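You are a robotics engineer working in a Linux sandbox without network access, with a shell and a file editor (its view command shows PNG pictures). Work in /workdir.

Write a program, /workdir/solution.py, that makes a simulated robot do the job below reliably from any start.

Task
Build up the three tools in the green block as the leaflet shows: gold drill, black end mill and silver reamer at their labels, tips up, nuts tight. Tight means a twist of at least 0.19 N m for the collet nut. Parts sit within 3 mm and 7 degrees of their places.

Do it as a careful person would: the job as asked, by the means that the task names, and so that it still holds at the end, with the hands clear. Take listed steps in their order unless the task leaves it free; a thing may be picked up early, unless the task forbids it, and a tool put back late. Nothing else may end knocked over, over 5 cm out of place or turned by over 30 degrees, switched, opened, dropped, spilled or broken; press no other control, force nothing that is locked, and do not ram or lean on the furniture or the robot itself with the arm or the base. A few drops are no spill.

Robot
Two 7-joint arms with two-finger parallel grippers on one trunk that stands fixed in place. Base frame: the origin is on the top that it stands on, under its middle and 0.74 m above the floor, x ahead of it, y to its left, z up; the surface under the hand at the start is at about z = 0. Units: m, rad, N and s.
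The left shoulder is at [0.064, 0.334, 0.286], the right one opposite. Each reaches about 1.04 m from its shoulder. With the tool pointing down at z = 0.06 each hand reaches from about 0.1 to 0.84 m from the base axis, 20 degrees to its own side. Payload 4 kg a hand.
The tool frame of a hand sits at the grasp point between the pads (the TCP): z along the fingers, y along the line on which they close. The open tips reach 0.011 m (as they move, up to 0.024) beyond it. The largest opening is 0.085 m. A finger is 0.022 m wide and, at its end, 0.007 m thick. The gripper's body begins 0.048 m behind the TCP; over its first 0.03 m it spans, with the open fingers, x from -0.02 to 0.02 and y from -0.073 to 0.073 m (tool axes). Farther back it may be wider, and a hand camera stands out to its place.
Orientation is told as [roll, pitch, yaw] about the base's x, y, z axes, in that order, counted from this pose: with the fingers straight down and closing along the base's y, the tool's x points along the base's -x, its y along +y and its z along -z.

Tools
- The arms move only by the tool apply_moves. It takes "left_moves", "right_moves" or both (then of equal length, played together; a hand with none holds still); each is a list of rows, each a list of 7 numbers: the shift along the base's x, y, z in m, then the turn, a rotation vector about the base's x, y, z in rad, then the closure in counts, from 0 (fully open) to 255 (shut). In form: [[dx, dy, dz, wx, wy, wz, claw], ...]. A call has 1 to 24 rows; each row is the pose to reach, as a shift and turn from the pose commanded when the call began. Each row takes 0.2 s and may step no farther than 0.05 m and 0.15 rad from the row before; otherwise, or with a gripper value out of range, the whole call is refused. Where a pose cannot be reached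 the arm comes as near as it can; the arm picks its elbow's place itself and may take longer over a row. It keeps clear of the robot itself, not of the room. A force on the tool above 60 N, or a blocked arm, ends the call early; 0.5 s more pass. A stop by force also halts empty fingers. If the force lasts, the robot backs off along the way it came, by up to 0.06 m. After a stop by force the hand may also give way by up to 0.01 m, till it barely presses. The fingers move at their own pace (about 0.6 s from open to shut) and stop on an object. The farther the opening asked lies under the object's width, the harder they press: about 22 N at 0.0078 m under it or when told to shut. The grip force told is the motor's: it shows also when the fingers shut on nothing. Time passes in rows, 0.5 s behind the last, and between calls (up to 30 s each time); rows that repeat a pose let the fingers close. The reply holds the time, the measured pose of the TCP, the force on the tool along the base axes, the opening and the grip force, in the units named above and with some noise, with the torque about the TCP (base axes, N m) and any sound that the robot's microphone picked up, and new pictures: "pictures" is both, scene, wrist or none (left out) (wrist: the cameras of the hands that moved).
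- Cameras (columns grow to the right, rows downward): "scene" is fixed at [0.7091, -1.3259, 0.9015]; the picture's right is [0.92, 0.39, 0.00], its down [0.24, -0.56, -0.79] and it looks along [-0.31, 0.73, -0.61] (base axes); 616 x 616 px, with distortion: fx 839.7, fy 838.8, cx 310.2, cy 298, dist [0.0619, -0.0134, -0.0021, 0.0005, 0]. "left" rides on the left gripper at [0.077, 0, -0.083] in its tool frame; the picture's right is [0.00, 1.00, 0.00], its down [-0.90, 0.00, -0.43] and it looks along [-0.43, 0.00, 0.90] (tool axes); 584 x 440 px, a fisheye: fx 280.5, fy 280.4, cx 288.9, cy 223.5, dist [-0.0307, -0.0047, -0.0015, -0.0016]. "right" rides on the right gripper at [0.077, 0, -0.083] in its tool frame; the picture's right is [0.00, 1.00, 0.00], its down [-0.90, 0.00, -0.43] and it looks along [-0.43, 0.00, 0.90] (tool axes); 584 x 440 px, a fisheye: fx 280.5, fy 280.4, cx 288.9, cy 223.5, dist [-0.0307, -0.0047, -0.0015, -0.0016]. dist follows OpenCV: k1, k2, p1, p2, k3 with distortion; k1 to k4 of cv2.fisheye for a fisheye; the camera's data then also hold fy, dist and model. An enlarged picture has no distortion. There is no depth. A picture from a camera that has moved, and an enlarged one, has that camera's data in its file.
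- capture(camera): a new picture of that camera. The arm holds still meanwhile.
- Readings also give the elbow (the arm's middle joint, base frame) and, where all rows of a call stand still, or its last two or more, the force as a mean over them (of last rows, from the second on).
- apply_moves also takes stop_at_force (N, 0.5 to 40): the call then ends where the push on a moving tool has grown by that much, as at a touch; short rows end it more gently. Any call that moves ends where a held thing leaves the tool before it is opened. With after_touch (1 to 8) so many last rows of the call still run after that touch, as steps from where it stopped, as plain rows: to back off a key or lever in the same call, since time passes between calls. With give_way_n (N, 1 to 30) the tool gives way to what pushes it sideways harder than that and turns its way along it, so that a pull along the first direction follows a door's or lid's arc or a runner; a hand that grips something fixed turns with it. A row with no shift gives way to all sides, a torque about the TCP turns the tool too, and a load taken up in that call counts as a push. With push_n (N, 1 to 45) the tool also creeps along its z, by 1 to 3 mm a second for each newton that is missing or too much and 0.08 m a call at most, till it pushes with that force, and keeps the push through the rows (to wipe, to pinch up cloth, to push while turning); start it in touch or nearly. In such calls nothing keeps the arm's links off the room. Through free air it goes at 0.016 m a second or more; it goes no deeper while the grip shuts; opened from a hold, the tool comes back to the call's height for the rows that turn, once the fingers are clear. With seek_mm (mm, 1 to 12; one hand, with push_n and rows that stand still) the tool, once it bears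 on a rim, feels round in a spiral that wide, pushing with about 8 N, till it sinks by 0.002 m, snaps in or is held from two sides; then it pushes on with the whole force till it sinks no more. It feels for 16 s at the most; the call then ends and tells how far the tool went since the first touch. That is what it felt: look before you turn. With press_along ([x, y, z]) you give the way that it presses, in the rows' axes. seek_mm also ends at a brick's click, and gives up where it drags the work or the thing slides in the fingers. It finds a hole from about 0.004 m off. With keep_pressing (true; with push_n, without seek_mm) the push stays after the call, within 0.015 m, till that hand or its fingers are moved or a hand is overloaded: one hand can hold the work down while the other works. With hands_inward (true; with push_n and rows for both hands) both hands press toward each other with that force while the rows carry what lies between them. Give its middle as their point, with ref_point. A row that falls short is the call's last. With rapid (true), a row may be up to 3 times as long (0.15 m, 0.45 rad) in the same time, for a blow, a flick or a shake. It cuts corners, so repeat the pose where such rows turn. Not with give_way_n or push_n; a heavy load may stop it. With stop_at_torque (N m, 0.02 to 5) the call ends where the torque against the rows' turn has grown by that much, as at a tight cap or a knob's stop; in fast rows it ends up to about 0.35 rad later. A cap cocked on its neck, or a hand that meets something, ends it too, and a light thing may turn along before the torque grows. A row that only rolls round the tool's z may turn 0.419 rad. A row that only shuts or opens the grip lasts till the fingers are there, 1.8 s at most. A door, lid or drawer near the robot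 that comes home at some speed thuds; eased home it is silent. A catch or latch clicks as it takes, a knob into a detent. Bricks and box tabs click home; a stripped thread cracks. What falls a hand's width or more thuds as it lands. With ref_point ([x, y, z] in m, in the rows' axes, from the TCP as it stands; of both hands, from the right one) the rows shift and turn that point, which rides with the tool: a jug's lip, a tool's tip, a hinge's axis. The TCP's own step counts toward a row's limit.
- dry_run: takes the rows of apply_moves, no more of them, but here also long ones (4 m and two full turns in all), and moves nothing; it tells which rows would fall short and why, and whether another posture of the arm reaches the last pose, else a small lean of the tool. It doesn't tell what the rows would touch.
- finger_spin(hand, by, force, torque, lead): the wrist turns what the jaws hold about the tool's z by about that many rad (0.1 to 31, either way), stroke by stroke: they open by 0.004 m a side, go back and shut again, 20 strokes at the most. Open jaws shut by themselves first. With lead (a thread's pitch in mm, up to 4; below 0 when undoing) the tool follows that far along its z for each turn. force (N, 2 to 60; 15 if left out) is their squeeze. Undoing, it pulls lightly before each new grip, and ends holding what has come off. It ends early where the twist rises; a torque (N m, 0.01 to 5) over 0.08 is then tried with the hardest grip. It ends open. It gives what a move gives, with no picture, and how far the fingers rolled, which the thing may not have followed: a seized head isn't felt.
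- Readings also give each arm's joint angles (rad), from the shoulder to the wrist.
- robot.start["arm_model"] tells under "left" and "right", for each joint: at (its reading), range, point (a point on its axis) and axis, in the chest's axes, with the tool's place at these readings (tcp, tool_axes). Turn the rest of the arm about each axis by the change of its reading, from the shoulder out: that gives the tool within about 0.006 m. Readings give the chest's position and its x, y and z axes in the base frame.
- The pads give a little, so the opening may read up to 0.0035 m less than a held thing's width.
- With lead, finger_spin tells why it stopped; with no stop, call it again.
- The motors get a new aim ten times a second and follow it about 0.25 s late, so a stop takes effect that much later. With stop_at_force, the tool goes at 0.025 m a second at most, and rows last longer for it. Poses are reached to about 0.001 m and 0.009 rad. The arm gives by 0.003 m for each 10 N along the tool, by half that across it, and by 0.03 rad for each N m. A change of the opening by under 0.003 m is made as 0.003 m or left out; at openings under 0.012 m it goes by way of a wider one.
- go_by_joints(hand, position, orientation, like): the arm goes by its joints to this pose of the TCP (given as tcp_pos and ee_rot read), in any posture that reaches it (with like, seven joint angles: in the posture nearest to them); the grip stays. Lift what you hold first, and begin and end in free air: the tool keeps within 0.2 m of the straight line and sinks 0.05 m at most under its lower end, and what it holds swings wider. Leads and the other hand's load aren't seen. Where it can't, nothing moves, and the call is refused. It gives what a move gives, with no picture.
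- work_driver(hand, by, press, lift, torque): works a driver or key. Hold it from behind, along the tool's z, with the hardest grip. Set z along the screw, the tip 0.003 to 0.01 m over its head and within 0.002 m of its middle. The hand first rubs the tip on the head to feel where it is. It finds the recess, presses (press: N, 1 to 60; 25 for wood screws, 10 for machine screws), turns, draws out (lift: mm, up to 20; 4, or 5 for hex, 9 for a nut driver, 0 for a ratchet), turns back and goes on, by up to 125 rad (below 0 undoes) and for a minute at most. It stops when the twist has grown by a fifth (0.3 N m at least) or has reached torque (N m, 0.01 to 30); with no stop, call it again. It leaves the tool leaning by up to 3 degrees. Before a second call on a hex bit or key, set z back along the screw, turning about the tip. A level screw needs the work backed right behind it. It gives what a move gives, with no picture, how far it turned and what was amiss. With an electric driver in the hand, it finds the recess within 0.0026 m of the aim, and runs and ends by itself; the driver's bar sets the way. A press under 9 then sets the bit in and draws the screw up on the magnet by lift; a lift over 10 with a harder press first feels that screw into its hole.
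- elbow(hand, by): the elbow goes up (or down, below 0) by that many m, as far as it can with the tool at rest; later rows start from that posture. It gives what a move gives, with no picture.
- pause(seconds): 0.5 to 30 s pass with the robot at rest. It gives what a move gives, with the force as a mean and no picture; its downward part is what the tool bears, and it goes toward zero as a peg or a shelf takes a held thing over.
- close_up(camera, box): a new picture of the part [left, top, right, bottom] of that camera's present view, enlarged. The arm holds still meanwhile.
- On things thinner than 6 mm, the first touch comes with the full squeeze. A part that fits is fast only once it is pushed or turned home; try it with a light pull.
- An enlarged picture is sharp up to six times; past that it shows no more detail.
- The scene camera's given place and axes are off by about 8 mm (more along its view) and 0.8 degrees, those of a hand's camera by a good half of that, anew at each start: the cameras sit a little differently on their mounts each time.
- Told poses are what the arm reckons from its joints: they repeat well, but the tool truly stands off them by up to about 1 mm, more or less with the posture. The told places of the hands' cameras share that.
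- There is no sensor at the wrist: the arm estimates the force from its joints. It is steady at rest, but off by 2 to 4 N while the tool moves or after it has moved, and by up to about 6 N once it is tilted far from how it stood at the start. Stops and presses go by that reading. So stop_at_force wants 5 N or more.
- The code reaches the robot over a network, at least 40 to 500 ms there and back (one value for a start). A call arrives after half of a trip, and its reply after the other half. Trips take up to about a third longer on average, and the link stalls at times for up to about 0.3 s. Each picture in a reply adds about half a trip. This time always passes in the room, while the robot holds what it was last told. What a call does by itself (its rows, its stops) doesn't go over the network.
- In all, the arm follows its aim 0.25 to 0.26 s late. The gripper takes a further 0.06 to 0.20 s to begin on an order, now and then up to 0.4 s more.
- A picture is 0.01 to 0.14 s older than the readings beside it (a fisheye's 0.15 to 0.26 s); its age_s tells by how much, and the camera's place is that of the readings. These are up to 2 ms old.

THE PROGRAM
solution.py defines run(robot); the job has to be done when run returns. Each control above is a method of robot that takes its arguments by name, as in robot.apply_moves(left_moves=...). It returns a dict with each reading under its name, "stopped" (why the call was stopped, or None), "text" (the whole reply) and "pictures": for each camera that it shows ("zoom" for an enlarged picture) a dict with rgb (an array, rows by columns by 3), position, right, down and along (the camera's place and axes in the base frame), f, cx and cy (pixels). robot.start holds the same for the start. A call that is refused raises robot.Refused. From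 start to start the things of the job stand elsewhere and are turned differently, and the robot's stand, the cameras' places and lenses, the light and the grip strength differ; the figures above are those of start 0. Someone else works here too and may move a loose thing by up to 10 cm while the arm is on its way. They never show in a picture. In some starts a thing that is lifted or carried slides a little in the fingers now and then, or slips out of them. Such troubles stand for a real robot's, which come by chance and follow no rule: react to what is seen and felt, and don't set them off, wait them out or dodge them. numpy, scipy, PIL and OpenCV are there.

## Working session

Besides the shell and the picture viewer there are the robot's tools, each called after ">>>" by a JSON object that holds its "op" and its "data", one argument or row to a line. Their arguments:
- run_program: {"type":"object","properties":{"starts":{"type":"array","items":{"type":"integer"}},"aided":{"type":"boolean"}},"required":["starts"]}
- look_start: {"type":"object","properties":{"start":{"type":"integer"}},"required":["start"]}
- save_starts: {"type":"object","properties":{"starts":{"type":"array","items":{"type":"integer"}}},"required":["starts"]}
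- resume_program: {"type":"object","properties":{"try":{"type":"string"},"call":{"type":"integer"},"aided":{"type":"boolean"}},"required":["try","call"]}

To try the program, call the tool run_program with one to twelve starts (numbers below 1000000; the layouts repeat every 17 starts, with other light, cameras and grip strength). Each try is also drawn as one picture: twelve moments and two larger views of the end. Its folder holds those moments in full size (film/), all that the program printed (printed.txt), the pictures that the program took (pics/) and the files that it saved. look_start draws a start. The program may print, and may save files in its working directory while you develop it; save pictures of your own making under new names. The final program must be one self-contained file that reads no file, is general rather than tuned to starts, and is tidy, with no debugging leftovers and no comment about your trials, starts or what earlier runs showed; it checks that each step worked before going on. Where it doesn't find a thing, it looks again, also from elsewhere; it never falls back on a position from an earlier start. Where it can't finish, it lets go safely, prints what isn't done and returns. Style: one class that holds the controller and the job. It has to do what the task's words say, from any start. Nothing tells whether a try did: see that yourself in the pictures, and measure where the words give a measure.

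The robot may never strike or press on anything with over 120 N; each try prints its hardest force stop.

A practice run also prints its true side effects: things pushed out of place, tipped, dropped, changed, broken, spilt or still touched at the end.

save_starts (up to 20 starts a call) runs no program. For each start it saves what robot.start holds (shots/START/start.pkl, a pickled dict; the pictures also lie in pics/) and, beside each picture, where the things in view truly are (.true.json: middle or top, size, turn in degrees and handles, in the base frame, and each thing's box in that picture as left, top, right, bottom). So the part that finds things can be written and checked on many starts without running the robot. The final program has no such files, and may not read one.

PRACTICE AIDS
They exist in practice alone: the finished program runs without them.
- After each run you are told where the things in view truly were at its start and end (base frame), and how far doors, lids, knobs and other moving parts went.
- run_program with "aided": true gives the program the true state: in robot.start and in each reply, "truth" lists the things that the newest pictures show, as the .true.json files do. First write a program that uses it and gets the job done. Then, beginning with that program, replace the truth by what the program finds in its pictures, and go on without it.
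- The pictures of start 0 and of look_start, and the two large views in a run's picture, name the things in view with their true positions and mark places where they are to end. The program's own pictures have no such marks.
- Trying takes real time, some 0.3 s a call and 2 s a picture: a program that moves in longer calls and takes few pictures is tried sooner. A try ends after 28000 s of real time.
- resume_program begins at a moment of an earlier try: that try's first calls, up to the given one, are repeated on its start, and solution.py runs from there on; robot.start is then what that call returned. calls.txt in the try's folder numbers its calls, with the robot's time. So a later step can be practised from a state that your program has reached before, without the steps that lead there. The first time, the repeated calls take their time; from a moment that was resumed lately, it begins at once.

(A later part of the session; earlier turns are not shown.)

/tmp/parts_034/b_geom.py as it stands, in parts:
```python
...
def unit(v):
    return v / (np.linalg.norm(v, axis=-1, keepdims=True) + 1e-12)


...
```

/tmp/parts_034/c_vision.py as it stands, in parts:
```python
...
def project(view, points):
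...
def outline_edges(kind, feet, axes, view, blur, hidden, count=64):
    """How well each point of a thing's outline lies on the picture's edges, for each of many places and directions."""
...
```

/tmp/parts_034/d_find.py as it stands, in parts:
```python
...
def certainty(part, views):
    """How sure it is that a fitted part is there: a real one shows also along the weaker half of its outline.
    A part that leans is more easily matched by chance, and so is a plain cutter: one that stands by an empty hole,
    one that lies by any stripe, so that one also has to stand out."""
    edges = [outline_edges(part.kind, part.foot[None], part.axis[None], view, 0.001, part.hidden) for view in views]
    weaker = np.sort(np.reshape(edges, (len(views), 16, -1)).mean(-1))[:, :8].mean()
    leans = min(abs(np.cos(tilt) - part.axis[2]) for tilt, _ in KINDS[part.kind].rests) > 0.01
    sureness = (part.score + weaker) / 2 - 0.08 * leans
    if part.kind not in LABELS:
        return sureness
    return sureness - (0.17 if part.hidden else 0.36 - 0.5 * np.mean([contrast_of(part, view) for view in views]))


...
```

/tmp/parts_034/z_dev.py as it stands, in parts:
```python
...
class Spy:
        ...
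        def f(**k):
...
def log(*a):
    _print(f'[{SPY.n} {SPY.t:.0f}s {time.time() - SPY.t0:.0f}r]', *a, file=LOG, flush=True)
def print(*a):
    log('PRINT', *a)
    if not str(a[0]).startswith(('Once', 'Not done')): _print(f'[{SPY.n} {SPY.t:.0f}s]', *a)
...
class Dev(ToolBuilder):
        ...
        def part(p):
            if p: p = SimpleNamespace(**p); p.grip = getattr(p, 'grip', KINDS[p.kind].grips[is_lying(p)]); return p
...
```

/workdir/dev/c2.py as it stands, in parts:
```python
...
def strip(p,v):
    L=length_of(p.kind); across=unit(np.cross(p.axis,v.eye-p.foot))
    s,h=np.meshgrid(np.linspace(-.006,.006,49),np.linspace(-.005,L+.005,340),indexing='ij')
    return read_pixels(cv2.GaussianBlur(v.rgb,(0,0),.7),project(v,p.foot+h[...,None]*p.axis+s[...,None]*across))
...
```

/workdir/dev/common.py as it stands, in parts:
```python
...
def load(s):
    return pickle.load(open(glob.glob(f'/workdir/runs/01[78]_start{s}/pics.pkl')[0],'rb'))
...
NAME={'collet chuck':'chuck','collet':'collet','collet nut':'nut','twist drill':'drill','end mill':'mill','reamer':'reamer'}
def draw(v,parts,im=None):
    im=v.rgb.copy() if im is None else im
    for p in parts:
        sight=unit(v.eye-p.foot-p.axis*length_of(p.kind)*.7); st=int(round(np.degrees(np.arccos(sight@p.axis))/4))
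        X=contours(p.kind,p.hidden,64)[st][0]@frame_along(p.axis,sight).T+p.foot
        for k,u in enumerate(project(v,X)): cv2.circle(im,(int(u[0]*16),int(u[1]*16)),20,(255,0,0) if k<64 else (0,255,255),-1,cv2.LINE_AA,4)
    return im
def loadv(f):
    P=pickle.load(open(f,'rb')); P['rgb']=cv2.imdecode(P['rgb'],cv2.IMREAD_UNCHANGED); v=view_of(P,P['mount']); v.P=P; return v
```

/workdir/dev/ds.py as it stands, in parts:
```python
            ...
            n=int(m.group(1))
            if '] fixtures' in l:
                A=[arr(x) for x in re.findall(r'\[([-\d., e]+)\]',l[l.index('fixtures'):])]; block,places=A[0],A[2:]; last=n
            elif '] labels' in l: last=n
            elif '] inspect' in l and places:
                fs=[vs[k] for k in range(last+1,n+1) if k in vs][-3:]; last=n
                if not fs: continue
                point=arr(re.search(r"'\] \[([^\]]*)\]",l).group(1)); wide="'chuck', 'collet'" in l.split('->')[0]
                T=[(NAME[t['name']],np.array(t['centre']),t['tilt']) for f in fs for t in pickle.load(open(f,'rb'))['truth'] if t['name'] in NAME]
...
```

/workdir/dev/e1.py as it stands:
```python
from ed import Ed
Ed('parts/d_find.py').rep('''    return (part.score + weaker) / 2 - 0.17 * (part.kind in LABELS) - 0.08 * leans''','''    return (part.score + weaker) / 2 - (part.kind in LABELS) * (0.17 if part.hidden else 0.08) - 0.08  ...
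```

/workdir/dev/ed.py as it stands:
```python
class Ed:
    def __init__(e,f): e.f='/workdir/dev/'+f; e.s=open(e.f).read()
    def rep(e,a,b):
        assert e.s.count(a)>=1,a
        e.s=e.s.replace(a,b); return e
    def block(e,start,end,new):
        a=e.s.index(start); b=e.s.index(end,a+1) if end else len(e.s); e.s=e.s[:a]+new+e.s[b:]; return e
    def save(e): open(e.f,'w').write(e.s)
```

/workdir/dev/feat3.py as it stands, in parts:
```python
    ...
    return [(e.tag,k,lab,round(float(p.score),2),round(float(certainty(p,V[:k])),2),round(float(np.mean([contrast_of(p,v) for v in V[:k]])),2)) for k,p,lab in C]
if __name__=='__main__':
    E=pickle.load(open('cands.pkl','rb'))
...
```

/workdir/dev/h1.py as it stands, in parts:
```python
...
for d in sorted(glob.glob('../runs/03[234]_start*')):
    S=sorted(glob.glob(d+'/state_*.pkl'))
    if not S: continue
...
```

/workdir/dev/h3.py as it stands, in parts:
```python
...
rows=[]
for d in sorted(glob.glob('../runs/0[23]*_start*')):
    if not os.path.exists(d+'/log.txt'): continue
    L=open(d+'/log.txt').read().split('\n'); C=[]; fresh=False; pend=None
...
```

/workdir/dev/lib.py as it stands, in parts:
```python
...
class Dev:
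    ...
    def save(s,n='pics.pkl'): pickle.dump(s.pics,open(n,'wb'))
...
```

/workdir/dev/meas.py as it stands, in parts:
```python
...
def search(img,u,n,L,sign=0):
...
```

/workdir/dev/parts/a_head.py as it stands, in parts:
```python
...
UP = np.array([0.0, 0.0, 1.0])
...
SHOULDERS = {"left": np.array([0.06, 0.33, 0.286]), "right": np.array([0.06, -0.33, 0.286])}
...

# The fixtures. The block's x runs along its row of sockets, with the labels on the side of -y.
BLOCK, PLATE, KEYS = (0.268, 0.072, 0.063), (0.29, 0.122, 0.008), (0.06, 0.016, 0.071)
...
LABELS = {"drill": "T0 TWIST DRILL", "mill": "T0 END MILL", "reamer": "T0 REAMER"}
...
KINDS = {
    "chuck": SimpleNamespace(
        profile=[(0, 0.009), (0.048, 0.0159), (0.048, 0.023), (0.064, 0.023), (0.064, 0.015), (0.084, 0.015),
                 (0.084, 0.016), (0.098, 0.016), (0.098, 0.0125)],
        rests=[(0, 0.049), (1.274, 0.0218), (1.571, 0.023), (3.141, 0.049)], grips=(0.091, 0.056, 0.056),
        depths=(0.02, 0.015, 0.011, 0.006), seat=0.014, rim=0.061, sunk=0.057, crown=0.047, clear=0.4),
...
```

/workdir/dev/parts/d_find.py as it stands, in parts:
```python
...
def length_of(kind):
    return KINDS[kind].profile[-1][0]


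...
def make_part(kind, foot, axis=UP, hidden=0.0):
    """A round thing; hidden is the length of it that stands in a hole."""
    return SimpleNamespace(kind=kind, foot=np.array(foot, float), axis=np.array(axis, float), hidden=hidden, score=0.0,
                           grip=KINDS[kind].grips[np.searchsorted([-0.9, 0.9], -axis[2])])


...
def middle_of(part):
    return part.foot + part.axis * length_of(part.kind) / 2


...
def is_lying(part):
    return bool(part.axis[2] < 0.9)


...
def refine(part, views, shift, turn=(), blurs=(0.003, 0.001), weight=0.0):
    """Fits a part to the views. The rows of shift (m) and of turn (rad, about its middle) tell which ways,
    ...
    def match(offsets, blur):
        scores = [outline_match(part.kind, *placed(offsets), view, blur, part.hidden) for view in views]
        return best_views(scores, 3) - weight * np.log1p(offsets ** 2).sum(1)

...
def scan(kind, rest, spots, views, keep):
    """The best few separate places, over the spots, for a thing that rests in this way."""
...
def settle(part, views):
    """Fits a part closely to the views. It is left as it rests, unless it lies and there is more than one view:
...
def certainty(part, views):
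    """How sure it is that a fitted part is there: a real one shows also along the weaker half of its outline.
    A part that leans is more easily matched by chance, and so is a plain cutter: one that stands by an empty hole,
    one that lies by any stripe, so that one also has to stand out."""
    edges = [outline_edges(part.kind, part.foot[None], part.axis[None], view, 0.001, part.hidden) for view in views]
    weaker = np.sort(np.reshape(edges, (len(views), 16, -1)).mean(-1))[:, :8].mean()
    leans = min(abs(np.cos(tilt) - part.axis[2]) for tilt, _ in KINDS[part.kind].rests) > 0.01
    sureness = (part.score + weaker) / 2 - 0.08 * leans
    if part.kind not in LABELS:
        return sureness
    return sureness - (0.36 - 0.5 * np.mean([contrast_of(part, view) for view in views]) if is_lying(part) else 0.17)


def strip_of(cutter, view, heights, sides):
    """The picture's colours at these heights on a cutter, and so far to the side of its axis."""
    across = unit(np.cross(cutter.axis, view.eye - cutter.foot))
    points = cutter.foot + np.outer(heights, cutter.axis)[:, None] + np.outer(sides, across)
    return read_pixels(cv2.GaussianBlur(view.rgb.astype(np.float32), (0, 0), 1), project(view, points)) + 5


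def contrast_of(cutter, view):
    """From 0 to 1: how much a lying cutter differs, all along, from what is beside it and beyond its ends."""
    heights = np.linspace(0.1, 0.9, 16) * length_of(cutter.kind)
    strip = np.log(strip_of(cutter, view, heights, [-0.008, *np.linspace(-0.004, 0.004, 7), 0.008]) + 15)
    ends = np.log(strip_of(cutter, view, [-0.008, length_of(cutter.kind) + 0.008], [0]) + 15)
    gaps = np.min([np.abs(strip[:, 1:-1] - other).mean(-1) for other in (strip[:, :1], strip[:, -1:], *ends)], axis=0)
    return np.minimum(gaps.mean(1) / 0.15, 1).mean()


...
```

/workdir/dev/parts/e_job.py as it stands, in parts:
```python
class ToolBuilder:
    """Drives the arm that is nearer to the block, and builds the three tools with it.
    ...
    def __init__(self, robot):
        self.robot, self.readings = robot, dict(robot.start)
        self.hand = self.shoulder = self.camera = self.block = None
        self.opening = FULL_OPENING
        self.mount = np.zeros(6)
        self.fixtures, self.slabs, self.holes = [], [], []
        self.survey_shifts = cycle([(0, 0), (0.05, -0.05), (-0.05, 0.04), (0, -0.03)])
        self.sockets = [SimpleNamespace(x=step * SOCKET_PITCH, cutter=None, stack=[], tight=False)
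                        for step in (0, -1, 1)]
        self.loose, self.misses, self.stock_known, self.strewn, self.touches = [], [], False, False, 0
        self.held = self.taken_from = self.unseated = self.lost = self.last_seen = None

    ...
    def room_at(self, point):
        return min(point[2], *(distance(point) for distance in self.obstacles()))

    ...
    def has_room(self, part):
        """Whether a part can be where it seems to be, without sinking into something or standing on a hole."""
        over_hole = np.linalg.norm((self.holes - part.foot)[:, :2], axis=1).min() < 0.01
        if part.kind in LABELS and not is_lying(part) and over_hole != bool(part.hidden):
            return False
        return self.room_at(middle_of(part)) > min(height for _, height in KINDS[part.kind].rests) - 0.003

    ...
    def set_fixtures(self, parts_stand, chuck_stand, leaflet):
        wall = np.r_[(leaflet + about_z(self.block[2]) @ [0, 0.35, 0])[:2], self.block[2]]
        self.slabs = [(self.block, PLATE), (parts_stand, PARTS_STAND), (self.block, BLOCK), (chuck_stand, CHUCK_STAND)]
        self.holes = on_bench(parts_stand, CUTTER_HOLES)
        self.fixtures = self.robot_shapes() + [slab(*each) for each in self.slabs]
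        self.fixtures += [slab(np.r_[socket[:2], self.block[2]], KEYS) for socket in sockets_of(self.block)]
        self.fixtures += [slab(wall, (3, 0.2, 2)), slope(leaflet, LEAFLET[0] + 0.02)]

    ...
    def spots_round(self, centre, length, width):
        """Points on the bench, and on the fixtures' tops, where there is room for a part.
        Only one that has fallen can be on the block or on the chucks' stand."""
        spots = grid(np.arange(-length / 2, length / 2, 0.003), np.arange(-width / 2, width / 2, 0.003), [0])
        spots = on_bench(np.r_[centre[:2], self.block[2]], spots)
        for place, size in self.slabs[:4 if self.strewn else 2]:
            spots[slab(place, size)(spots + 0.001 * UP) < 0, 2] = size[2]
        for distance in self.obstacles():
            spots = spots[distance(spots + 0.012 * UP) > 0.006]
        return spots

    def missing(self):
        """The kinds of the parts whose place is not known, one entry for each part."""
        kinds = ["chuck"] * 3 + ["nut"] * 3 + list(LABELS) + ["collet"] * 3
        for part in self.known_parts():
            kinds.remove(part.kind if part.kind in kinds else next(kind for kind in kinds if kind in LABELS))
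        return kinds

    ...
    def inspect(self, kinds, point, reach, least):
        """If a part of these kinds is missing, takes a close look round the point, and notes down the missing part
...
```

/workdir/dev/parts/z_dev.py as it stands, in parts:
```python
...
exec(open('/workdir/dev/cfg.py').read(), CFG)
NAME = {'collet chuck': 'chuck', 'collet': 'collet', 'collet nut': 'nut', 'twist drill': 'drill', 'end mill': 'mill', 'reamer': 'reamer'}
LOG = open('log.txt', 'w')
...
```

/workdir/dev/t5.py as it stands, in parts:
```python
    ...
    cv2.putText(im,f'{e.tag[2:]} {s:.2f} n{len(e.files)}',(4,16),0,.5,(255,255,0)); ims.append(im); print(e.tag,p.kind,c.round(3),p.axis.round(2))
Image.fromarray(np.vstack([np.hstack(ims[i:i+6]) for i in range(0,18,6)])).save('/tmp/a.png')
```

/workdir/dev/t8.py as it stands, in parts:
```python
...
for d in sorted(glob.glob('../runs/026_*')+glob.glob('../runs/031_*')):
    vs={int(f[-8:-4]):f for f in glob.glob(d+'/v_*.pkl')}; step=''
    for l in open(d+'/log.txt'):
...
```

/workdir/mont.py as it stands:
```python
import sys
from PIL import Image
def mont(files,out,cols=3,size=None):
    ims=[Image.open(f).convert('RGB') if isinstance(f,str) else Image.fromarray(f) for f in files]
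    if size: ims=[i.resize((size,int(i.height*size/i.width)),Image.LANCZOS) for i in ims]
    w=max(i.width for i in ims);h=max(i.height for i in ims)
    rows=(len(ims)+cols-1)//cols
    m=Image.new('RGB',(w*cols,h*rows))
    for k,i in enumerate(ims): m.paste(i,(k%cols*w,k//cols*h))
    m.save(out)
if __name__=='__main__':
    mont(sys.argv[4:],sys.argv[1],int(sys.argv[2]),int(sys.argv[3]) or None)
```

```bash
cd /workdir/dev; cat > t15.py <<'EOF'
"""replays inspect on saved views: t15.py run n [n...]"""
from common import *
import re
def arr(s): return np.array(s.replace(',',' ').split(),float)
def replay(run,n,point=None,files=None,least=0.17):
    d='../runs/'+run; vs={int(f[-8:-4]):f for f in glob.glob(d+'/v_*.pkl')}; last=0; loose=[]
    for l in open(d+'/log.txt'):
        m=re.match(r'\[(\d+) ',l)
        if not m: continue
        k=int(m.group(1))
        if k>n: break
        if '=====' in l: st=int(l.split('=====')[1].split()[0]); sf=f'{d}/state_{st:04d}.pkl'; S=pickle.load(open(sf,'rb')) if os.path.exists(sf) else globals().get('S'); globals()['S']=S
        if '] fixtures' in l: A=[arr(x) for x in re.findall(r'\[([-\d., e]+)\]',l[l.index('fixtures'):])]; block,places=A[0],A[2:]; last=k
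        elif '] labels' in l: last=k
        elif '] inspect' in l:
            if k==n: files=[vs[j] for j in range(last+1,n+1) if j in vs][-3:]; point=arr(re.search(r"'\] \[([^\]]*)\]",l).group(1)); wide="'chuck', 'collet'" in l.split('->')[0]; kinds=list(KINDS) if wide else [re.search(r"\['(\w+)'",l).group(1)]; break
            last=k
    else: pass
    if 'kinds' not in dir(): kinds,wide=list(KINDS),True
    S=globals()['S'] or pickle.load(open(sorted(glob.glob(d+'/state_*.pkl'))[0],'rb'))
    class R: start=S['readings']; Refused=KeyError
    J=ToolBuilder(R); J.hand=S['hand']; J.shoulder=SHOULDERS[J.hand]; J.block=block; J.set_fixtures(*places); J.strewn=S['strewn']
    J.sockets=[SimpleNamespace(**dict(s,stack=[SimpleNamespace(**p) for p in s['stack']])) for s in S['sockets']]
    V=[loadv(f) for f in files]; it=iter(V); used=[]
    def look(*a,**k):
        v=next(it,None); used.append(v); return v
    J.look_at=look
    import common; cs=[]; c0=common.certainty
    def spy(p,views): r=c0(p,views); cs.append((len(views),round(float(r),2),p.kind,p.hidden,round(float(p.axis[2]),2))); return r
    common.certainty=spy; t=time.time()
    J.inspect(kinds,np.array(point),.036 if wide else .012,least); common.certainty=c0
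    T=[t for v in V for t in v.P['truth'] if t['name'] in NAME]; t0=min(T,key=lambda t:np.linalg.norm(np.subtract(t['centre'],point)))
    best={k:max((c for c in cs if c[0]==k),key=lambda c:c[1]) for k in {c[0] for c in cs}}
    print(run,n,'views',len(V),'used',len(used),'true',t0['name'],t0['centre'],t0['tilt'],'->',[(p.kind,p.hidden,(1e3*(middle_of(p)-t0['centre'])).round(1)) for p in J.loose],list(best.values()),f'{time.time()-t:.1f}s')
    return J,V
if __name__=='__main__':
    for n in sys.argv[2:]: replay(sys.argv[1],int(n))
EOF
python3 t15.py 034_start120 71 73 75 335 853; python3 t15.py 034_start213 47 302 779;  python3 t15.py 034_start110 1025 1071 1293 1353; ls ../runs/034_start120/v_13[4-9]*; python3 -c "
from t15 import *
replay('034_start120',1350,[0.355,-0.438,0.012],sorted(glob.glob('../runs/034_start120/v_135[1-9].pkl')))"; grep -n "inspect" ../runs/034_start120/log.txt | grep -E "\[ ?0\.3[3-7][0-9]* +-0\.4[1-6]" | cut -c1-200
```

```text
034_start120 71 views 1 used 1 true reamer [0.365, -0.567, 0.046] 0 -> [('drill', 0.018, array([-0.3,  1.4, -2. ]))] [(1, 0.53, 'drill', 0.018, 1.0)] 0.8s
034_start120 73 views 1 used 1 true end mill [0.503, -0.527, 0.041] 0 -> [('drill', 0.018, array([-0.1,  0.8,  3. ]))] [(1, 0.48, 'drill', 0.018, 1.0)] 0.5s
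034_start120 75 views 1 used 1 true twist drill [0.434, -0.547, 0.044] 0 -> [('drill', 0.018, array([-0.3,  1.5,  0. ]))] [(1, 0.52, 'drill', 0.018, 1.0)] 0.5s
034_start120 335 views 1 used 2 true end mill [0.481, -0.499, 0.059] 0 -> [] [(1, 0.56, 'drill', 0.0, 1.0)] 0.4s
034_start120 853 views 3 used 2 true twist drill [0.27, -0.248, 0.1] 0 -> [] [(1, 0.44, 'drill', 0.0, -0.0), (2, 0.09, 'drill', 0.0, -0.0)] 1.9s
034_start213 47 views 1 used 1 true end mill [0.551, -0.36, 0.041] 0 -> [('drill', 0.018, array([0.5, 0. , 3. ]))] [(1, 0.49, 'drill', 0.018, 1.0)] 0.9s
034_start213 302 views 1 used 2 true end mill [0.481, -0.317, 0.059] 0 -> [] [(1, 0.34, 'drill', 0.0, 1.0)] 0.3s
034_start213 779 views 3 used 1 true collet chuck [0.364, -0.336, 0.063] 0 -> [] [(1, 0.09, 'drill', 0.0, -0.0)] 0.5s
034_start110 1025 views 1 used 2 true twist drill [0.26, -0.259, 0.1] 0 -> [] [(1, 0.4, 'drill', 0.0, 1.0)] 0.6s
034_start110 1071 views 1 used 2 true twist drill [0.26, -0.259, 0.1] 0 -> [] [(1, 0.36, 'drill', 0.0, 1.0)] 0.5s
034_start110 1293 views 1 used 2 true twist drill [0.26, -0.259, 0.1] 0 -> [] [(1, 0.55, 'drill', 0.0, 1.0)] 0.5s
034_start110 1353 views 1 used 2 true reamer [0.355, -0.542, 0.064] 0 -> [] [(1, 0.5, 'reamer', 0.0, 1.0)] 0.4s
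../runs/034_start120/v_1340.pkl
../runs/034_start120/v_1342.pkl
../runs/034_start120/v_1344.pkl
../runs/034_start120/v_1346.pkl
../runs/034_start120/v_1348.pkl
../runs/034_start120/v_1350.pkl
../runs/034_start120/v_1353.pkl
../runs/034_start120/v_1355.pkl
../runs/034_start120/v_1357.pkl
034_start120 1350 views 3 used 2 true reamer [0.355, -0.438, 0.04] 0 -> [] [(1, 0.16, 'reamer', 0.0, 1.0), (2, 0.06, 'reamer', 0.0, 1.0)] 2.0s
845:[912 2131s 3162r] inspect ['chuck', 'collet'] [ 0.3565 -0.4392  0.012 ] -> NOTHING [('reamer', 0.37), ('reamer', 0.32), ('reamer', 0.32)]
925:[1010 2339s 3408r] inspect ['chuck', 'collet'] [ 0.3522 -0.4392  0.012 ] -> NOTHING [('reamer', 0.39), ('reamer', 0.35), ('reamer', 0.32)]
1022:[1126 2611s 3699r] inspect ['chuck', 'collet'] [ 0.3565 -0.4392  0.012 ] -> NOTHING [('reamer', 0.35), ('reamer', 0.34), ('reamer', 0.32)]
1137:[1258 2928s 4069r] inspect ['chuck', 'collet'] [ 0.3543 -0.4371  0.012 ] -> NOTHING [('reamer', 0.3), ('reamer', 0.3), ('reamer', 0.27)]
```

```bash
cd /workdir/dev; cat > t16.py <<'EOF'
from t15 import *
ims=[]
for run,n,kind,c,kw in [('034_start120',853,'drill',[0.27,-0.248,0.1],{}),('034_start120',1350,'reamer',[0.355,-0.438,0.04],dict(point=[0.355,-0.438,0.012],files=sorted(glob.glob('../runs/034_start120/v_135[1-9].pkl')))),('034_start120',912,'reamer',[0.355,-0.438,0.04],{})]:
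    J,V=replay(run,n,**kw)
    for v in V:
        p=make_part(kind,np.array(c)-UP*length_of(kind)/2); p=settle(refine(p,[v],0.001*np.eye(3)[:2]),[v]); print(p.foot,p.score,certainty(p,[v]),J.has_room(p), J.room_at(middle_of(p)))
        ims.append(draw(v,[p]))
    ims+=[0*ims[0]]*(3-len(V))
Image.fromarray(np.vstack([np.hstack([cv2.resize(i,(420,420)) for i in ims[k:k+3]]) for k in (0,3,6)])).save('/tmp/a.png')
EOF
python3 t16.py
```

```text
034_start120 853 views 3 used 2 true twist drill [0.27, -0.248, 0.1] 0 -> [] [(1, 0.44, 'drill', 0.0, -0.0), (2, 0.09, 'drill', 0.0, -0.0)] 1.8s
[ 0.2676 -0.2485  0.062 ] 0.5514752864837646 0.330780314207077 True 0.018445547196031697
[ 0.2687 -0.2487  0.062 ] 0.5613604187965393 0.34408797502517696 True 0.01749353979179883
[ 0.269  -0.2483  0.062 ] 0.5410652756690979 0.3309590685367584 True 0.01749764675550944
034_start120 1350 views 3 used 2 true reamer [0.355, -0.438, 0.04] 0 -> [] [(1, 0.16, 'reamer', 0.0, 1.0), (2, 0.06, 'reamer', 0.0, 1.0)] 1.9s
[ 0.3534 -0.4378  0.    ] 0.3753677308559418 0.14435845792293547 True 0.04
[ 0.3526 -0.4365  0.    ] 0.2264253795146942 -0.006206648498773587 True 0.03933872702451549
[ 0.3547 -0.4379  0.    ] 0.2842046320438385 0.025963334292173373 True 0.03977085725968325
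034_start120 912 views 2 used 2 true reamer [0.355, -0.438, 0.04] 0 -> [] [(1, 0.32, 'reamer', 0.0, -0.0), (2, 0.06, 'nut', 0.0, -0.0)] 1.6s
[ 0.3543 -0.4378  0.    ] 0.3779396116733551 0.12010209441184996 True 0.039768868526388314
[ 0.3533 -0.4368  0.    ] 0.2611609697341919 0.03501156151294707 True 0.039464616646095865
```

View /tmp/a.png

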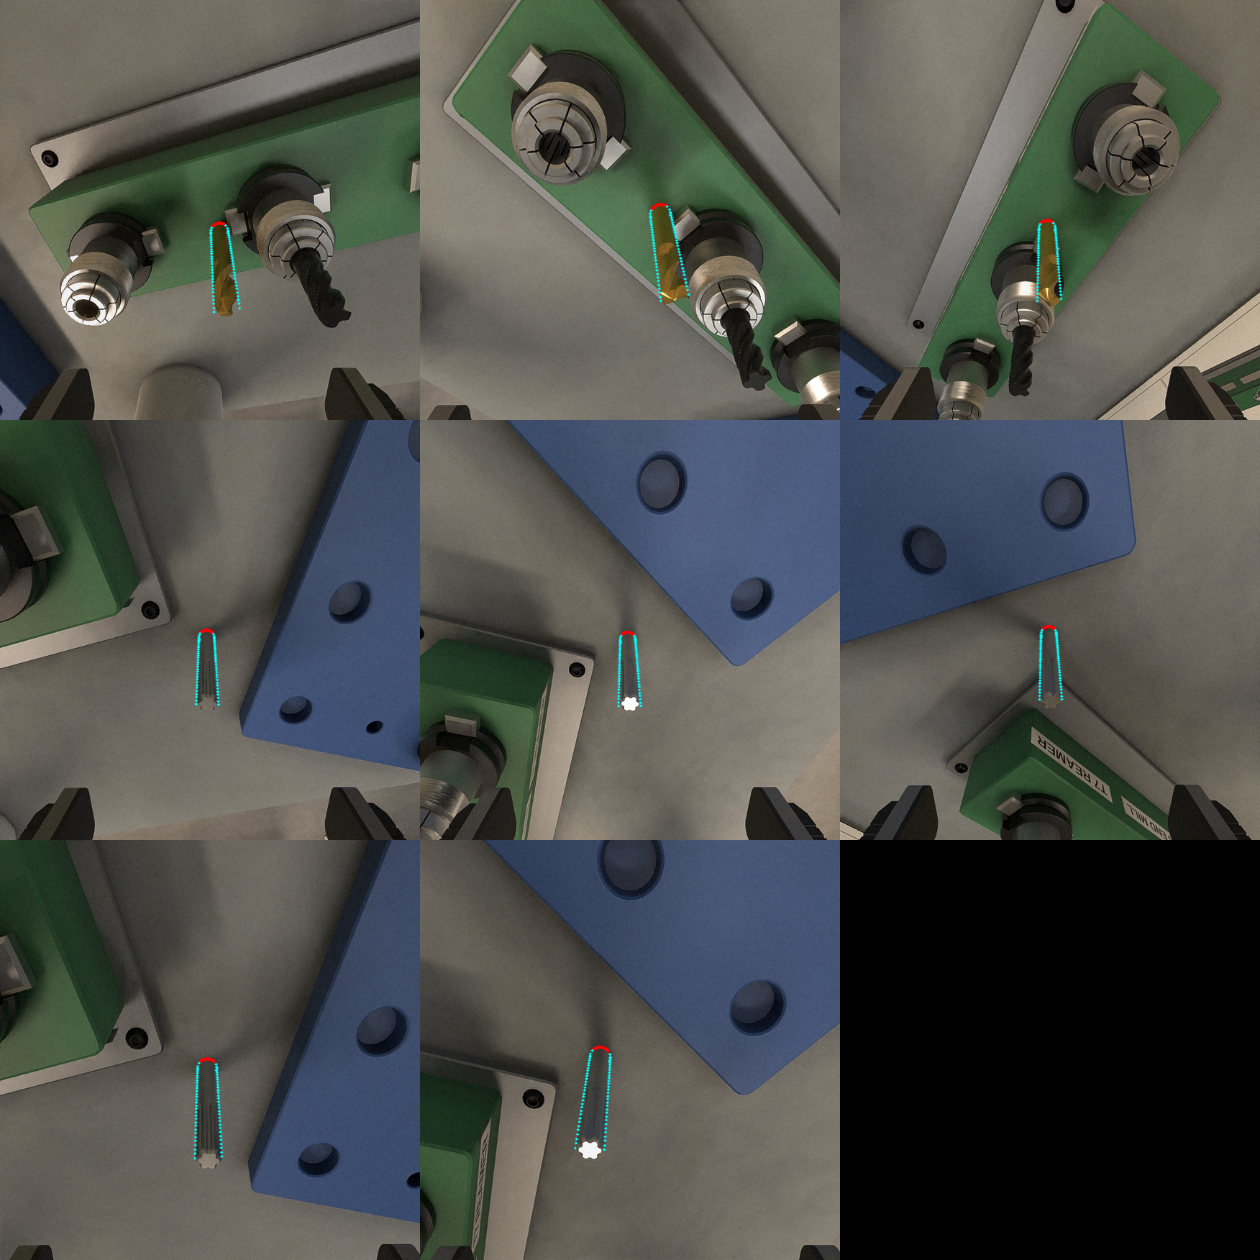

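```bash
cd /workdir/dev; python3 - <<'EOF'
from ed import Ed
e=Ed('parts/d_find.py')
e.rep('''    return sureness - (0.36 - 0.5 * np.mean([contrast_of(part, view) for view in views]) if is_lying(part) else 0.17)''',
'''    return sureness - (0.17 if part.hidden else 0.36 - 0.5 * np.mean([contrast_of(part, view) for view in views]))''')
e.rep('''    ends = np.log(strip_of(cutter, view, [-0.008, length_of(cutter.kind) + 0.008], [0]) + 15)
''','''    slant = min(abs(unit(view.eye - middle_of(cutter)) @ cutter.axis), 0.97)
    beyond = (0.008 + 0.002 * slant) / np.sqrt(1 - slant ** 2)
    ends = np.log(strip_of(cutter, view, [-beyond, length_of(cutter.kind) + beyond], [0]) + 15)
''')
e.rep("how much a lying cutter differs","how much a cutter differs")
e.rep('''and so is a plain cutter: one that stands by an empty hole,
    one that lies by any stripe, so that one also has to stand out."""''','''and so is a plain cutter: in its hole by an empty hole,
    elsewhere by any stripe, so that there it also has to stand out."""''')
e.save()
EOF
cat > t17.py <<'EOF'
from t15 import *
J,V=replay('034_start120',853)
print(J.strewn,J.missing())
point=np.array([0.2631,-0.244,0.075]); spots=J.spots_round(point,.072,.072); print(np.linalg.norm(spots-[0.269,-0.248,0.063],axis=1).min())
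for k in (1,2,3):
  for p in scan('drill',KINDS['drill'].rests[1],spots,V[:k],3): print(k,p.foot,p.score,certainty(p,V[:k]),J.has_room(p))
EOF
python3 t17.py;  python3 t15.py 034_start120 335 912 1010 1126 1258;python3 -c "
from t15 import *
replay('034_start120',1350,[0.355,-0.438,0.012],sorted(glob.glob('../runs/034_start120/v_135[1-9].pkl')))"
```

```text
034_start120 853 views 3 used 2 true twist drill [0.27, -0.248, 0.1] 0 -> [] [(1, 0.44, 'drill', 0.0, -0.0), (2, 0.09, 'drill', 0.0, -0.0)] 1.9s
True ['nut', 'nut', 'nut', 'drill', 'reamer']
0.004219923407692978
1 [ 0.2494 -0.2605  0.063 ] 0.24707132577896118 0.17107617482542992 True
1 [ 0.2681 -0.2611  0.063 ] 0.20794489979743958 -0.08844581060111523 True
1 [ 0.2866 -0.2324  0.063 ] 0.18136587738990784 0.0672744382172823 True
2 [ 0.2494 -0.2605  0.063 ] 0.12913747131824493 -0.04495435953140259 True
2 [ 0.2646 -0.2345  0.063 ] 0.08322535455226898 -0.044791008811444044 True
2 [ 0.2552 -0.2281  0.063 ] 0.06562596559524536 -0.22489061765372753 True
3 [ 0.249  -0.2607  0.063 ] 0.07708533108234406 -0.08717420557513833 True
3 [ 0.2537 -0.2854  0.008 ] 0.076680488884449 -0.18336872663348913 True
3 [ 0.2648 -0.2358  0.063 ] 0.07583484798669815 -0.07923017768189311 True
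034_start120 335 views 1 used 2 true end mill [0.481, -0.499, 0.059] 0 -> [] [(1, 0.87, 'drill', 0.0, 1.0)] 0.5s
034_start120 912 views 2 used 3 true reamer [0.355, -0.438, 0.04] 0 -> [] [(1, 0.43, 'reamer', 0.0, 1.0), (2, 0.2, 'reamer', 0.0, 1.0)] 1.8s
034_start120 1010 views 2 used 3 true reamer [0.355, -0.438, 0.04] 0 -> [] [(1, 0.26, 'reamer', 0.0, -0.0), (2, 0.15, 'reamer', 0.0, 1.0)] 1.8s
034_start120 1126 views 3 used 3 true reamer [0.355, -0.438, 0.04] 0 -> [] [(1, 0.44, 'reamer', 0.0, 1.0), (2, 0.26, 'reamer', 0.0, 1.0), (3, 0.2, 'reamer', 0.0, 1.0)] 3.8s
034_start120 1258 views 2 used 3 true reamer [0.355, -0.438, 0.04] 0 -> [] [(1, 0.39, 'reamer', 0.0, 1.0), (2, 0.23, 'reamer', 0.0, 1.0)] 1.7s
034_start120 1350 views 3 used 3 true reamer [0.355, -0.438, 0.04] 0 -> [] [(1, 0.46, 'reamer', 0.0, 1.0), (2, 0.18, 'reamer', 0.0, 1.0), (3, 0.06, 'reamer', 0.0, 1.0)] 4.0s
```

```bash
cd /workdir/dev; sed -i 's/spots = spots\[distance(spots + 0.012 \* UP) > 0.006\]/spots = spots[distance(spots + 0.012 * UP) > 0.003]/' parts/e_job.py; python3 t15.py 034_start120 853; cat > t18.py <<'EOF'
"""all inspections of a run, replayed: reports finds that are wrong"""
from t15 import *
import io,contextlib
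for run in sys.argv[1:]:
    N=[(int(re.match(r'\[(\d+)',l).group(1)),'NOTHING' not in l) for l in open(f'../runs/{run}/log.txt') if '] inspect' in l and "'chuck', 'collet'" in l.split('->')[0]]
    bad=0
    for n,found in N[:45]:
        o=io.StringIO()
        try:
            with contextlib.redirect_stdout(o): J,V=replay(run,n)
        except Exception as e: continue
        T=[t for v in V for t in v.P['truth'] if t['name'] in NAME]
        for p in J.loose:
            e=min([np.linalg.norm(middle_of(p)-t['centre']) for t in T if NAME[t['name']]==p.kind or p.kind in LABELS and NAME[t['name']] in LABELS]+[1])
            if e>.008: print('WRONG',o.getvalue().strip()[:260]); bad+=1
        if found and not J.loose: print('  lost',o.getvalue().strip()[:260])
    print(run,len(N),'bad',bad,flush=True)
EOF
(timeout 550 python3 t18.py 034_start102 034_start120 034_start207 034_start209 > /tmp/o1.txt 2>&1 &) ; timeout 550 python3 t18.py 034_start208 034_start213 034_start110 > /tmp/o2.txt 2>&1; cat /tmp/o1.txt /tmp/o2.txt
```

```text
034_start120 853 views 3 used 2 true twist drill [0.27, -0.248, 0.1] 0 -> [('drill', 0.0, array([-1.8, -0.2,  1. ]))] [(1, 0.64, 'drill', 0.0, 1.0), (2, 0.59, 'drill', 0.0, 1.0)] 1.9s
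WRONG 034_start102 342 views 2 used 2 true end mill [0.451, -0.286, 0.005] 90 -> [('drill', 0.0, array([ -6.4,  -4.4, -11.4]))] [(1, 0.53, 'drill', 0.0, 1.0), (2, 0.46, 'drill', 0.0, -0.0)] 2.4s
034_start102 25 bad 1
034_start120 89 bad 0
  lost 034_start207 610 views 1 used 2 true twist drill [0.314, 0.32, 0.1] 0 -> [] [(1, 0.7, 'drill', 0.0, 1.0)] 0.5s
034_start207 19 bad 0
  lost 034_start209 64 views 2 used 1 true collet [0.32, -0.157, 0.011] 82 -> [] [(1, 0.12, 'reamer', 0.0, -0.0)] 0.6s
034_start209 19 bad 0
WRONG 034_start208 443 views 2 used 2 true end mill [0.402, -0.445, 0.018] 67 -> [('drill', 0.0, array([  7.2,   2.3, -13. ]))] [(1, 0.6, 'drill', 0.0, -0.0), (2, 0.55, 'drill', 0.0, -0.0)] 1.9s
034_start208 12 bad 1
  lost 034_start213 55 views 2 used 3 true collet chuck [0.404, -0.21, 0.022] 73 -> [] [(1, 0.23, 'nut', 0.0, -0.0), (2, 0.18, 'drill', 0.0, 1.0)] 2.0s
  lost 034_start213 60 views 2 used 3 true collet chuck [0.242, -0.063, 0.022] 73 -> [] [(1, 0.24, 'nut', 0.0, -0.0), (2, 0.18, 'nut', 0.0, -0.0)] 2.1s
WRONG 034_start213 367 views 3 used 2 true collet chuck [0.364, -0.336, 0.063] 0 -> [('drill', 0.0, array([ 64.7,   8.7, -17. ]))] [(1, 0.28, 'drill', 0.0, 1.0), (2, 0.29, 'drill', 0.0, 1.0)] 1.8s
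WRONG 034_start213 779 views 3 used 3 true collet chuck [0.364, -0.336, 0.063] 0 -> [('drill', 0.0, array([ 44.5,  15.5, -50. ]))] [(1, 0.19, 'drill', 0.0, 1.0), (2, 0.22, 'drill', 0.0, 1.0), (3, 0.2, 'drill', 0.0, -0.0)] 3.6s
034_start213 93 bad 2
  lost 034_start110 321 views 2 used 3 true collet [0.603, -0.472, 0.011] 82 -> [] [(1, 0.3, 'collet', 0.0, 0.13), (2, 0.3, 'collet', 0.0, 0.13)] 2.7s
WRONG 034_start110 332 views 2 used 2 true collet [0.603, -0.472, 0.011] 82 -> [('drill', 0.0, array([ 10.4, 229.5,  27. ]))] [(1, 0.59, 'drill', 0.0, 1.0), (2, 0.43, 'drill', 0.0, 1.0)] 2.3s
WRONG 034_start110 854 views 2 used 2 true end mill [0.252, -0.328, 0.011] 100 -> [('drill', 0.0, array([-1.8,  6.7, -6. ]))] [(1, 0.48, 'drill', 0.0, -0.0), (2, 0.46, 'drill', 0.0, -0.0)] 2.0s
  lost 034_start110 1025 views 1 used 2 true twist drill [0.26, -0.259, 0.1] 0 -> [] [(1, 0.71, 'drill', 0.0, 1.0)] 0.5s
  lost 034_start110 1071 views 1 used 2 true twist drill [0.26, -0.259, 0.1] 0 -> [] [(1, 0.6, 'drill', 0.0, 1.0)] 0.5s
  lost 034_start110 1125 views 1 used 2 true twist drill [0.26, -0.259, 0.1] 0 -> [] [(1, 0.69, 'drill', 0.0, 1.0)] 0.5s
034_start110 52 bad 2
```

```bash
cd /workdir/dev; cat > t19.py <<'EOF'
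from t15 import *
ims=[]
for a in sys.argv[1:]:
    run,n=a.split(':'); J,V=replay('034_start'+run,int(n))
    ims+=[draw(v,J.loose) for v in V]+[np.zeros((9,9,3),np.uint8)]*(3-len(V))
Image.fromarray(np.vstack([np.hstack([cv2.resize(i,(380,380)) for i in ims[k:k+3]]) for k in range(0,len(ims),3)])).save('/tmp/a.png')
EOF
python3 t19.py 213:367 213:779 110:332 209:64; grep -E "^\[(64|367|332) " ../runs/034_start{209,213,110}/log.txt | grep inspect | cut -c1-250
```

```text
034_start213 367 views 3 used 2 true collet chuck [0.364, -0.336, 0.063] 0 -> [('drill', 0.0, array([ 64.7,   8.7, -17. ]))] [(1, 0.28, 'drill', 0.0, 1.0), (2, 0.29, 'drill', 0.0, 1.0)] 1.7s
034_start213 779 views 3 used 3 true collet chuck [0.364, -0.336, 0.063] 0 -> [('drill', 0.0, array([ 44.5,  15.5, -50. ]))] [(1, 0.19, 'drill', 0.0, 1.0), (2, 0.22, 'drill', 0.0, 1.0), (3, 0.2, 'drill', 0.0, -0.0)] 3.2s
034_start110 332 views 2 used 2 true collet [0.603, -0.472, 0.011] 82 -> [('drill', 0.0, array([ 10.4, 229.5,  27. ]))] [(1, 0.59, 'drill', 0.0, 1.0), (2, 0.43, 'drill', 0.0, 1.0)] 2.1s
034_start209 64 views 2 used 2 true collet [0.32, -0.157, 0.011] 82 -> [('collet', 0.0, array([ 0.3, -0.8,  0.1]))] [(1, 0.28, 'collet', 0.0, 0.13), (2, 0.29, 'collet', 0.0, 0.13)] 2.2s
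../runs/034_start209/log.txt:[64 142s 248r] inspect ['chuck', 'collet'] [ 0.3197 -0.161   0.012 ] -> collet mid [ 0.3203 -0.1578  0.0111] tilt 82.5 score 0.32 ERR [ 0.3 -0.8  0.1] true tilt 82 yaw 175.0 [('collet', 0.32), ('collet', 0.31), ('collet',
../runs/034_start213/log.txt:[367 754s 1187r] inspect ['chuck', 'collet'] [ 0.4281 -0.331   0.02  ] -> NOTHING [('reamer', 0.32), ('reamer', 0.29), ('reamer', 0.29)]
../runs/034_start110/log.txt:[332 644s 1002r] inspect ['chuck', 'collet'] [ 0.6266 -0.2778  0.012 ] -> NOTHING [('collet', 0.25), ('collet', 0.24), ('collet', 0.21)]
```

View /tmp/a.png

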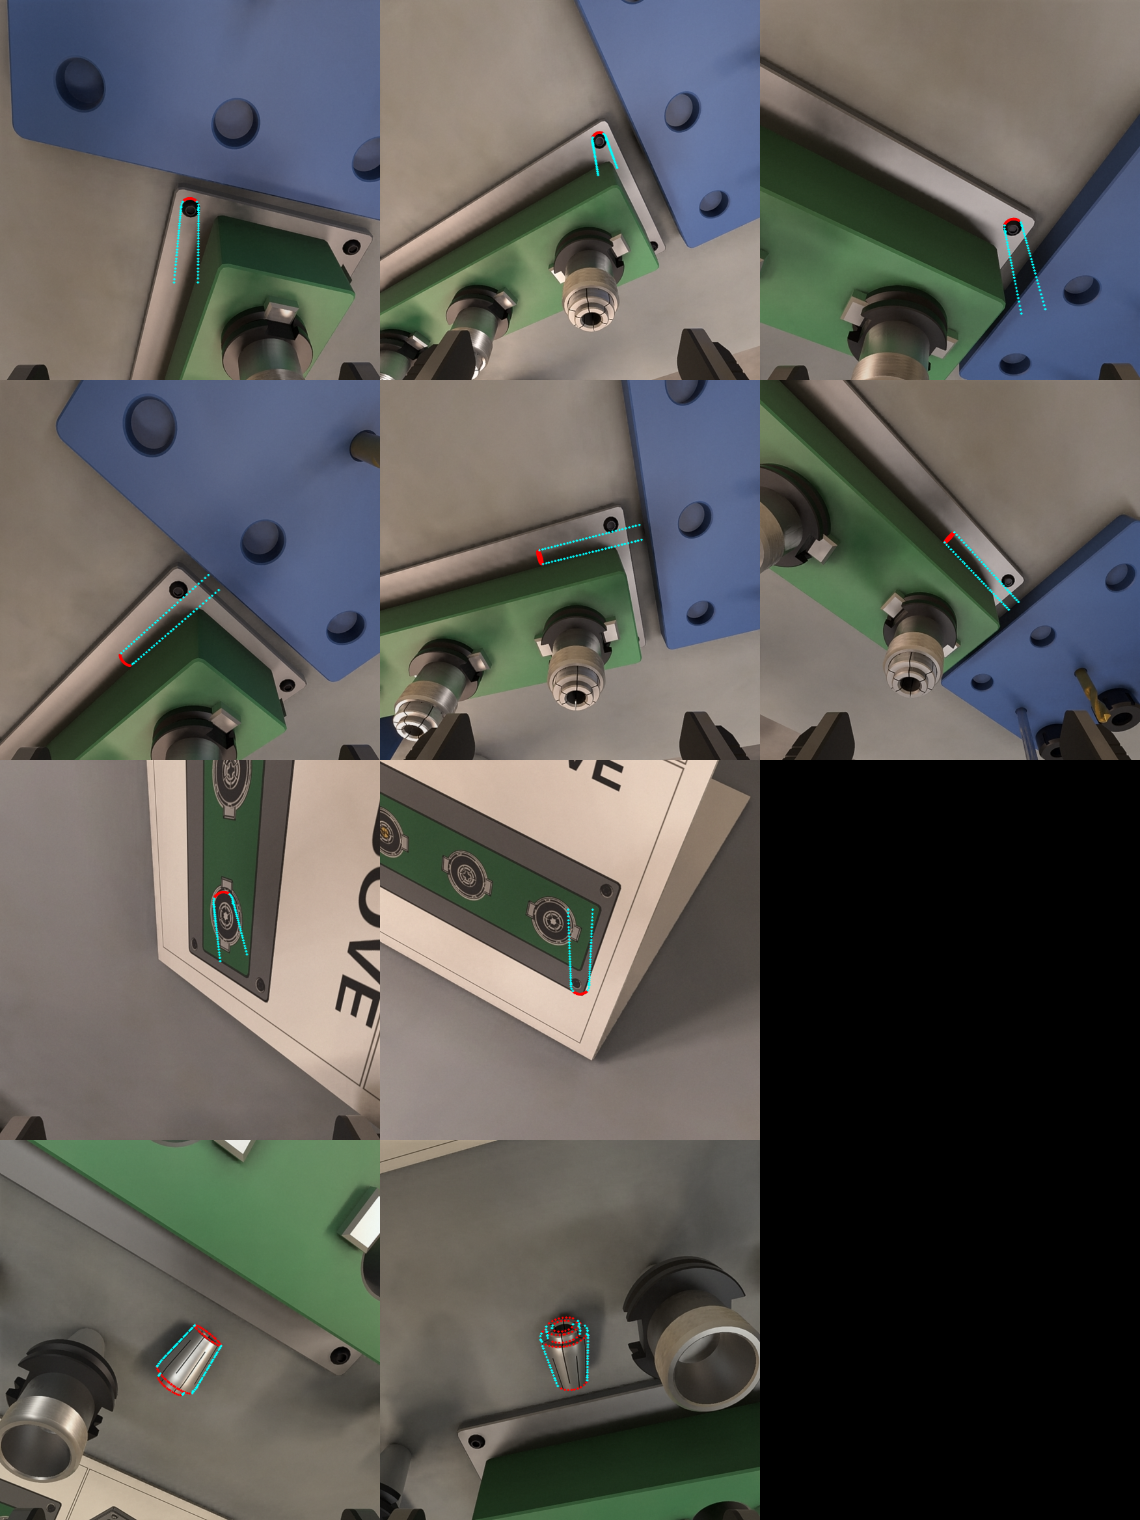

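```bash
cd /workdir/dev; cat > t20.py <<'EOF'
from t15 import *
import io,contextlib,common
def feats(p,V):
    E=np.array([outline_edges(p.kind,p.foot[None],p.axis[None],v,0.001,p.hidden)[0] for v in V])
    return f"across {E[:,:64].mean(1).round(2)} along L {E[:,64:96].mean(1).round(2)} R {E[:,96:].mean(1).round(2)} contrast {np.array([contrast_of(p,v) for v in V]).round(2)} score {p.score:.2f} cert {certainty(p,V):.2f}"
for a,c in [('120:853',[0.27,-0.248,.063]),('120:912',[0.355,-0.438,0]),('120:1010',[0.355,-0.438,0]),('120:1126',[0.355,-0.438,0]),('120:1258',[0.355,-0.438,0]),('120:335',[0.481,-0.499,.024]),('213:302',[0.481,-0.317,.024]),('110:1025',[0.26,-0.259,.063]),('110:1353',[0.355,-0.542,.024]),('207:610',[0.314,0.32,.063]),('213:367',None),('110:332',None),('213:779',None)]:
    run,n=a.split(':')
    with contextlib.redirect_stdout(io.StringIO()): J,V=replay('034_start'+run,int(n))
    p=settle(refine(make_part('drill',c),V,0.001*np.eye(3)[:2]),V) if c else J.loose[0]
    print(a,'T' if c else 'F',feats(p,V))
EOF
python3 t20.py
```

```text
120:853 T across [0.31 0.67 0.73] along L [0.28 0.45 0.55] R [0.5  0.57 0.46] contrast [1. 1. 1.] score 0.47 cert 0.56
120:912 T across [0.31 0.1 ] along L [0.54 0.4 ] R [0.74 0.6 ] contrast [1.   0.39] score 0.28 cert 0.19
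120:1010 T across [0.02 0.25] along L [0.53 0.46] R [0.54 0.68] contrast [0.31 1.  ] score 0.22 cert 0.13
120:1126 T across [0.31 0.22 0.33] along L [0.21 0.3  0.23] R [0.44 0.29 0.3 ] contrast [1.   0.32 0.44] score 0.28 cert 0.15
120:1258 T across [0.18 0.2 ] along L [0.58 0.51] R [0.67 0.63] contrast [1.   0.41] score 0.27 cert 0.21
120:335 T across [0.73] along L [0.67] R [0.67] contrast [1.] score 0.68 cert 0.79
213:302 T across [0.75] along L [0.61] R [0.28] contrast [1.] score 0.51 cert 0.60
110:1025 T across [0.76] along L [0.53] R [0.44] contrast [1.] score 0.54 cert 0.65
110:1353 T across [0.66] along L [0.68] R [0.71] contrast [0.99] score 0.67 cert 0.75
207:610 T across [0.65] along L [0.56] R [0.52] contrast [1.] score 0.56 cert 0.66
213:367 F across [0.52 0.83 0.62] along L [0.19 0.43 0.08] R [ 0.08  0.1  -0.02] contrast [0.71 0.78 0.77] score 0.30 cert 0.23
110:332 F across [0.64 0.48] along L [0.4  0.09] R [0.37 0.42] contrast [0.86 0.66] score 0.37 cert 0.33
213:779 F across [ 0.01 -0.   -0.15] along L [0.07 0.07 0.1 ] R [0.24 0.3  0.15] contrast [0.89 0.8  0.9 ] score -0.01 cert 0.04
```

```bash
cd /workdir/dev; cat > t21.py <<'EOF'
from t15 import *
R=[]
for f in sorted(glob.glob('../runs/034_*/v_*.pkl'))[::5]+sorted(glob.glob('../runs/031_*/v_*.pkl'))[::3]:
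    P=pickle.load(open(f,'rb'))
    if P.get('model')=='fisheye': continue
    T=[t for t in P['truth'] if NAME.get(t['name']) in LABELS and t['tilt']<3 and abs(t['centre'][2]-length_of(NAME[t['name']])/2-.006)<.002]
    if not T: continue
    v=loadv(f)
    for t in T:
        k=NAME[t['name']]; px=project(v,np.array(t['centre']))/v.rgb.shape[1::-1]
        if np.abs(px-.5).max()>.2: continue
        p=make_part(k,[*t['centre'][:2],.006],UP,.018); p=settle(refine(p,[v],0.001*np.eye(3)[:2]),[v])
        E=outline_edges(k,p.foot[None],p.axis[None],v,0.001,p.hidden)[0]
        R.append((certainty(p,[v]),E[64:].reshape(2,-1).mean(1).min()-.1,np.degrees(np.arccos(unit(v.eye-middle_of(p))[2])),list(LABELS).index(k)))
R=np.array(R); print(len(R))
for k in range(3): print(list(LABELS)[k],np.percentile(R[R[:,3]==k,:2],[0,5,25,50],axis=0).T.round(2))
print(R[np.argsort(R[:,1])[:8]].round(2))
EOF
python3 t21.py
```

```text
75
drill [[-0.17 -0.04  0.4   0.43]
 [-0.1   0.05  0.42  0.46]]
mill [[0.38 0.39 0.44 0.45]
 [0.34 0.36 0.43 0.46]]
reamer [[-0.17 -0.17  0.39  0.43]
 [-0.1  -0.1   0.4   0.47]]
[[-0.17 -0.1  66.46  2.  ]
 [-0.17 -0.1  52.98  2.  ]
 [-0.17 -0.1  56.83  2.  ]
 [-0.17 -0.1  45.94  0.  ]
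 [-0.17 -0.09 58.47  0.  ]
 [-0.09 -0.09 31.31  2.  ]
 [-0.12 -0.02 47.48  2.  ]
 [-0.14 -0.02 35.86  2.  ]]
```

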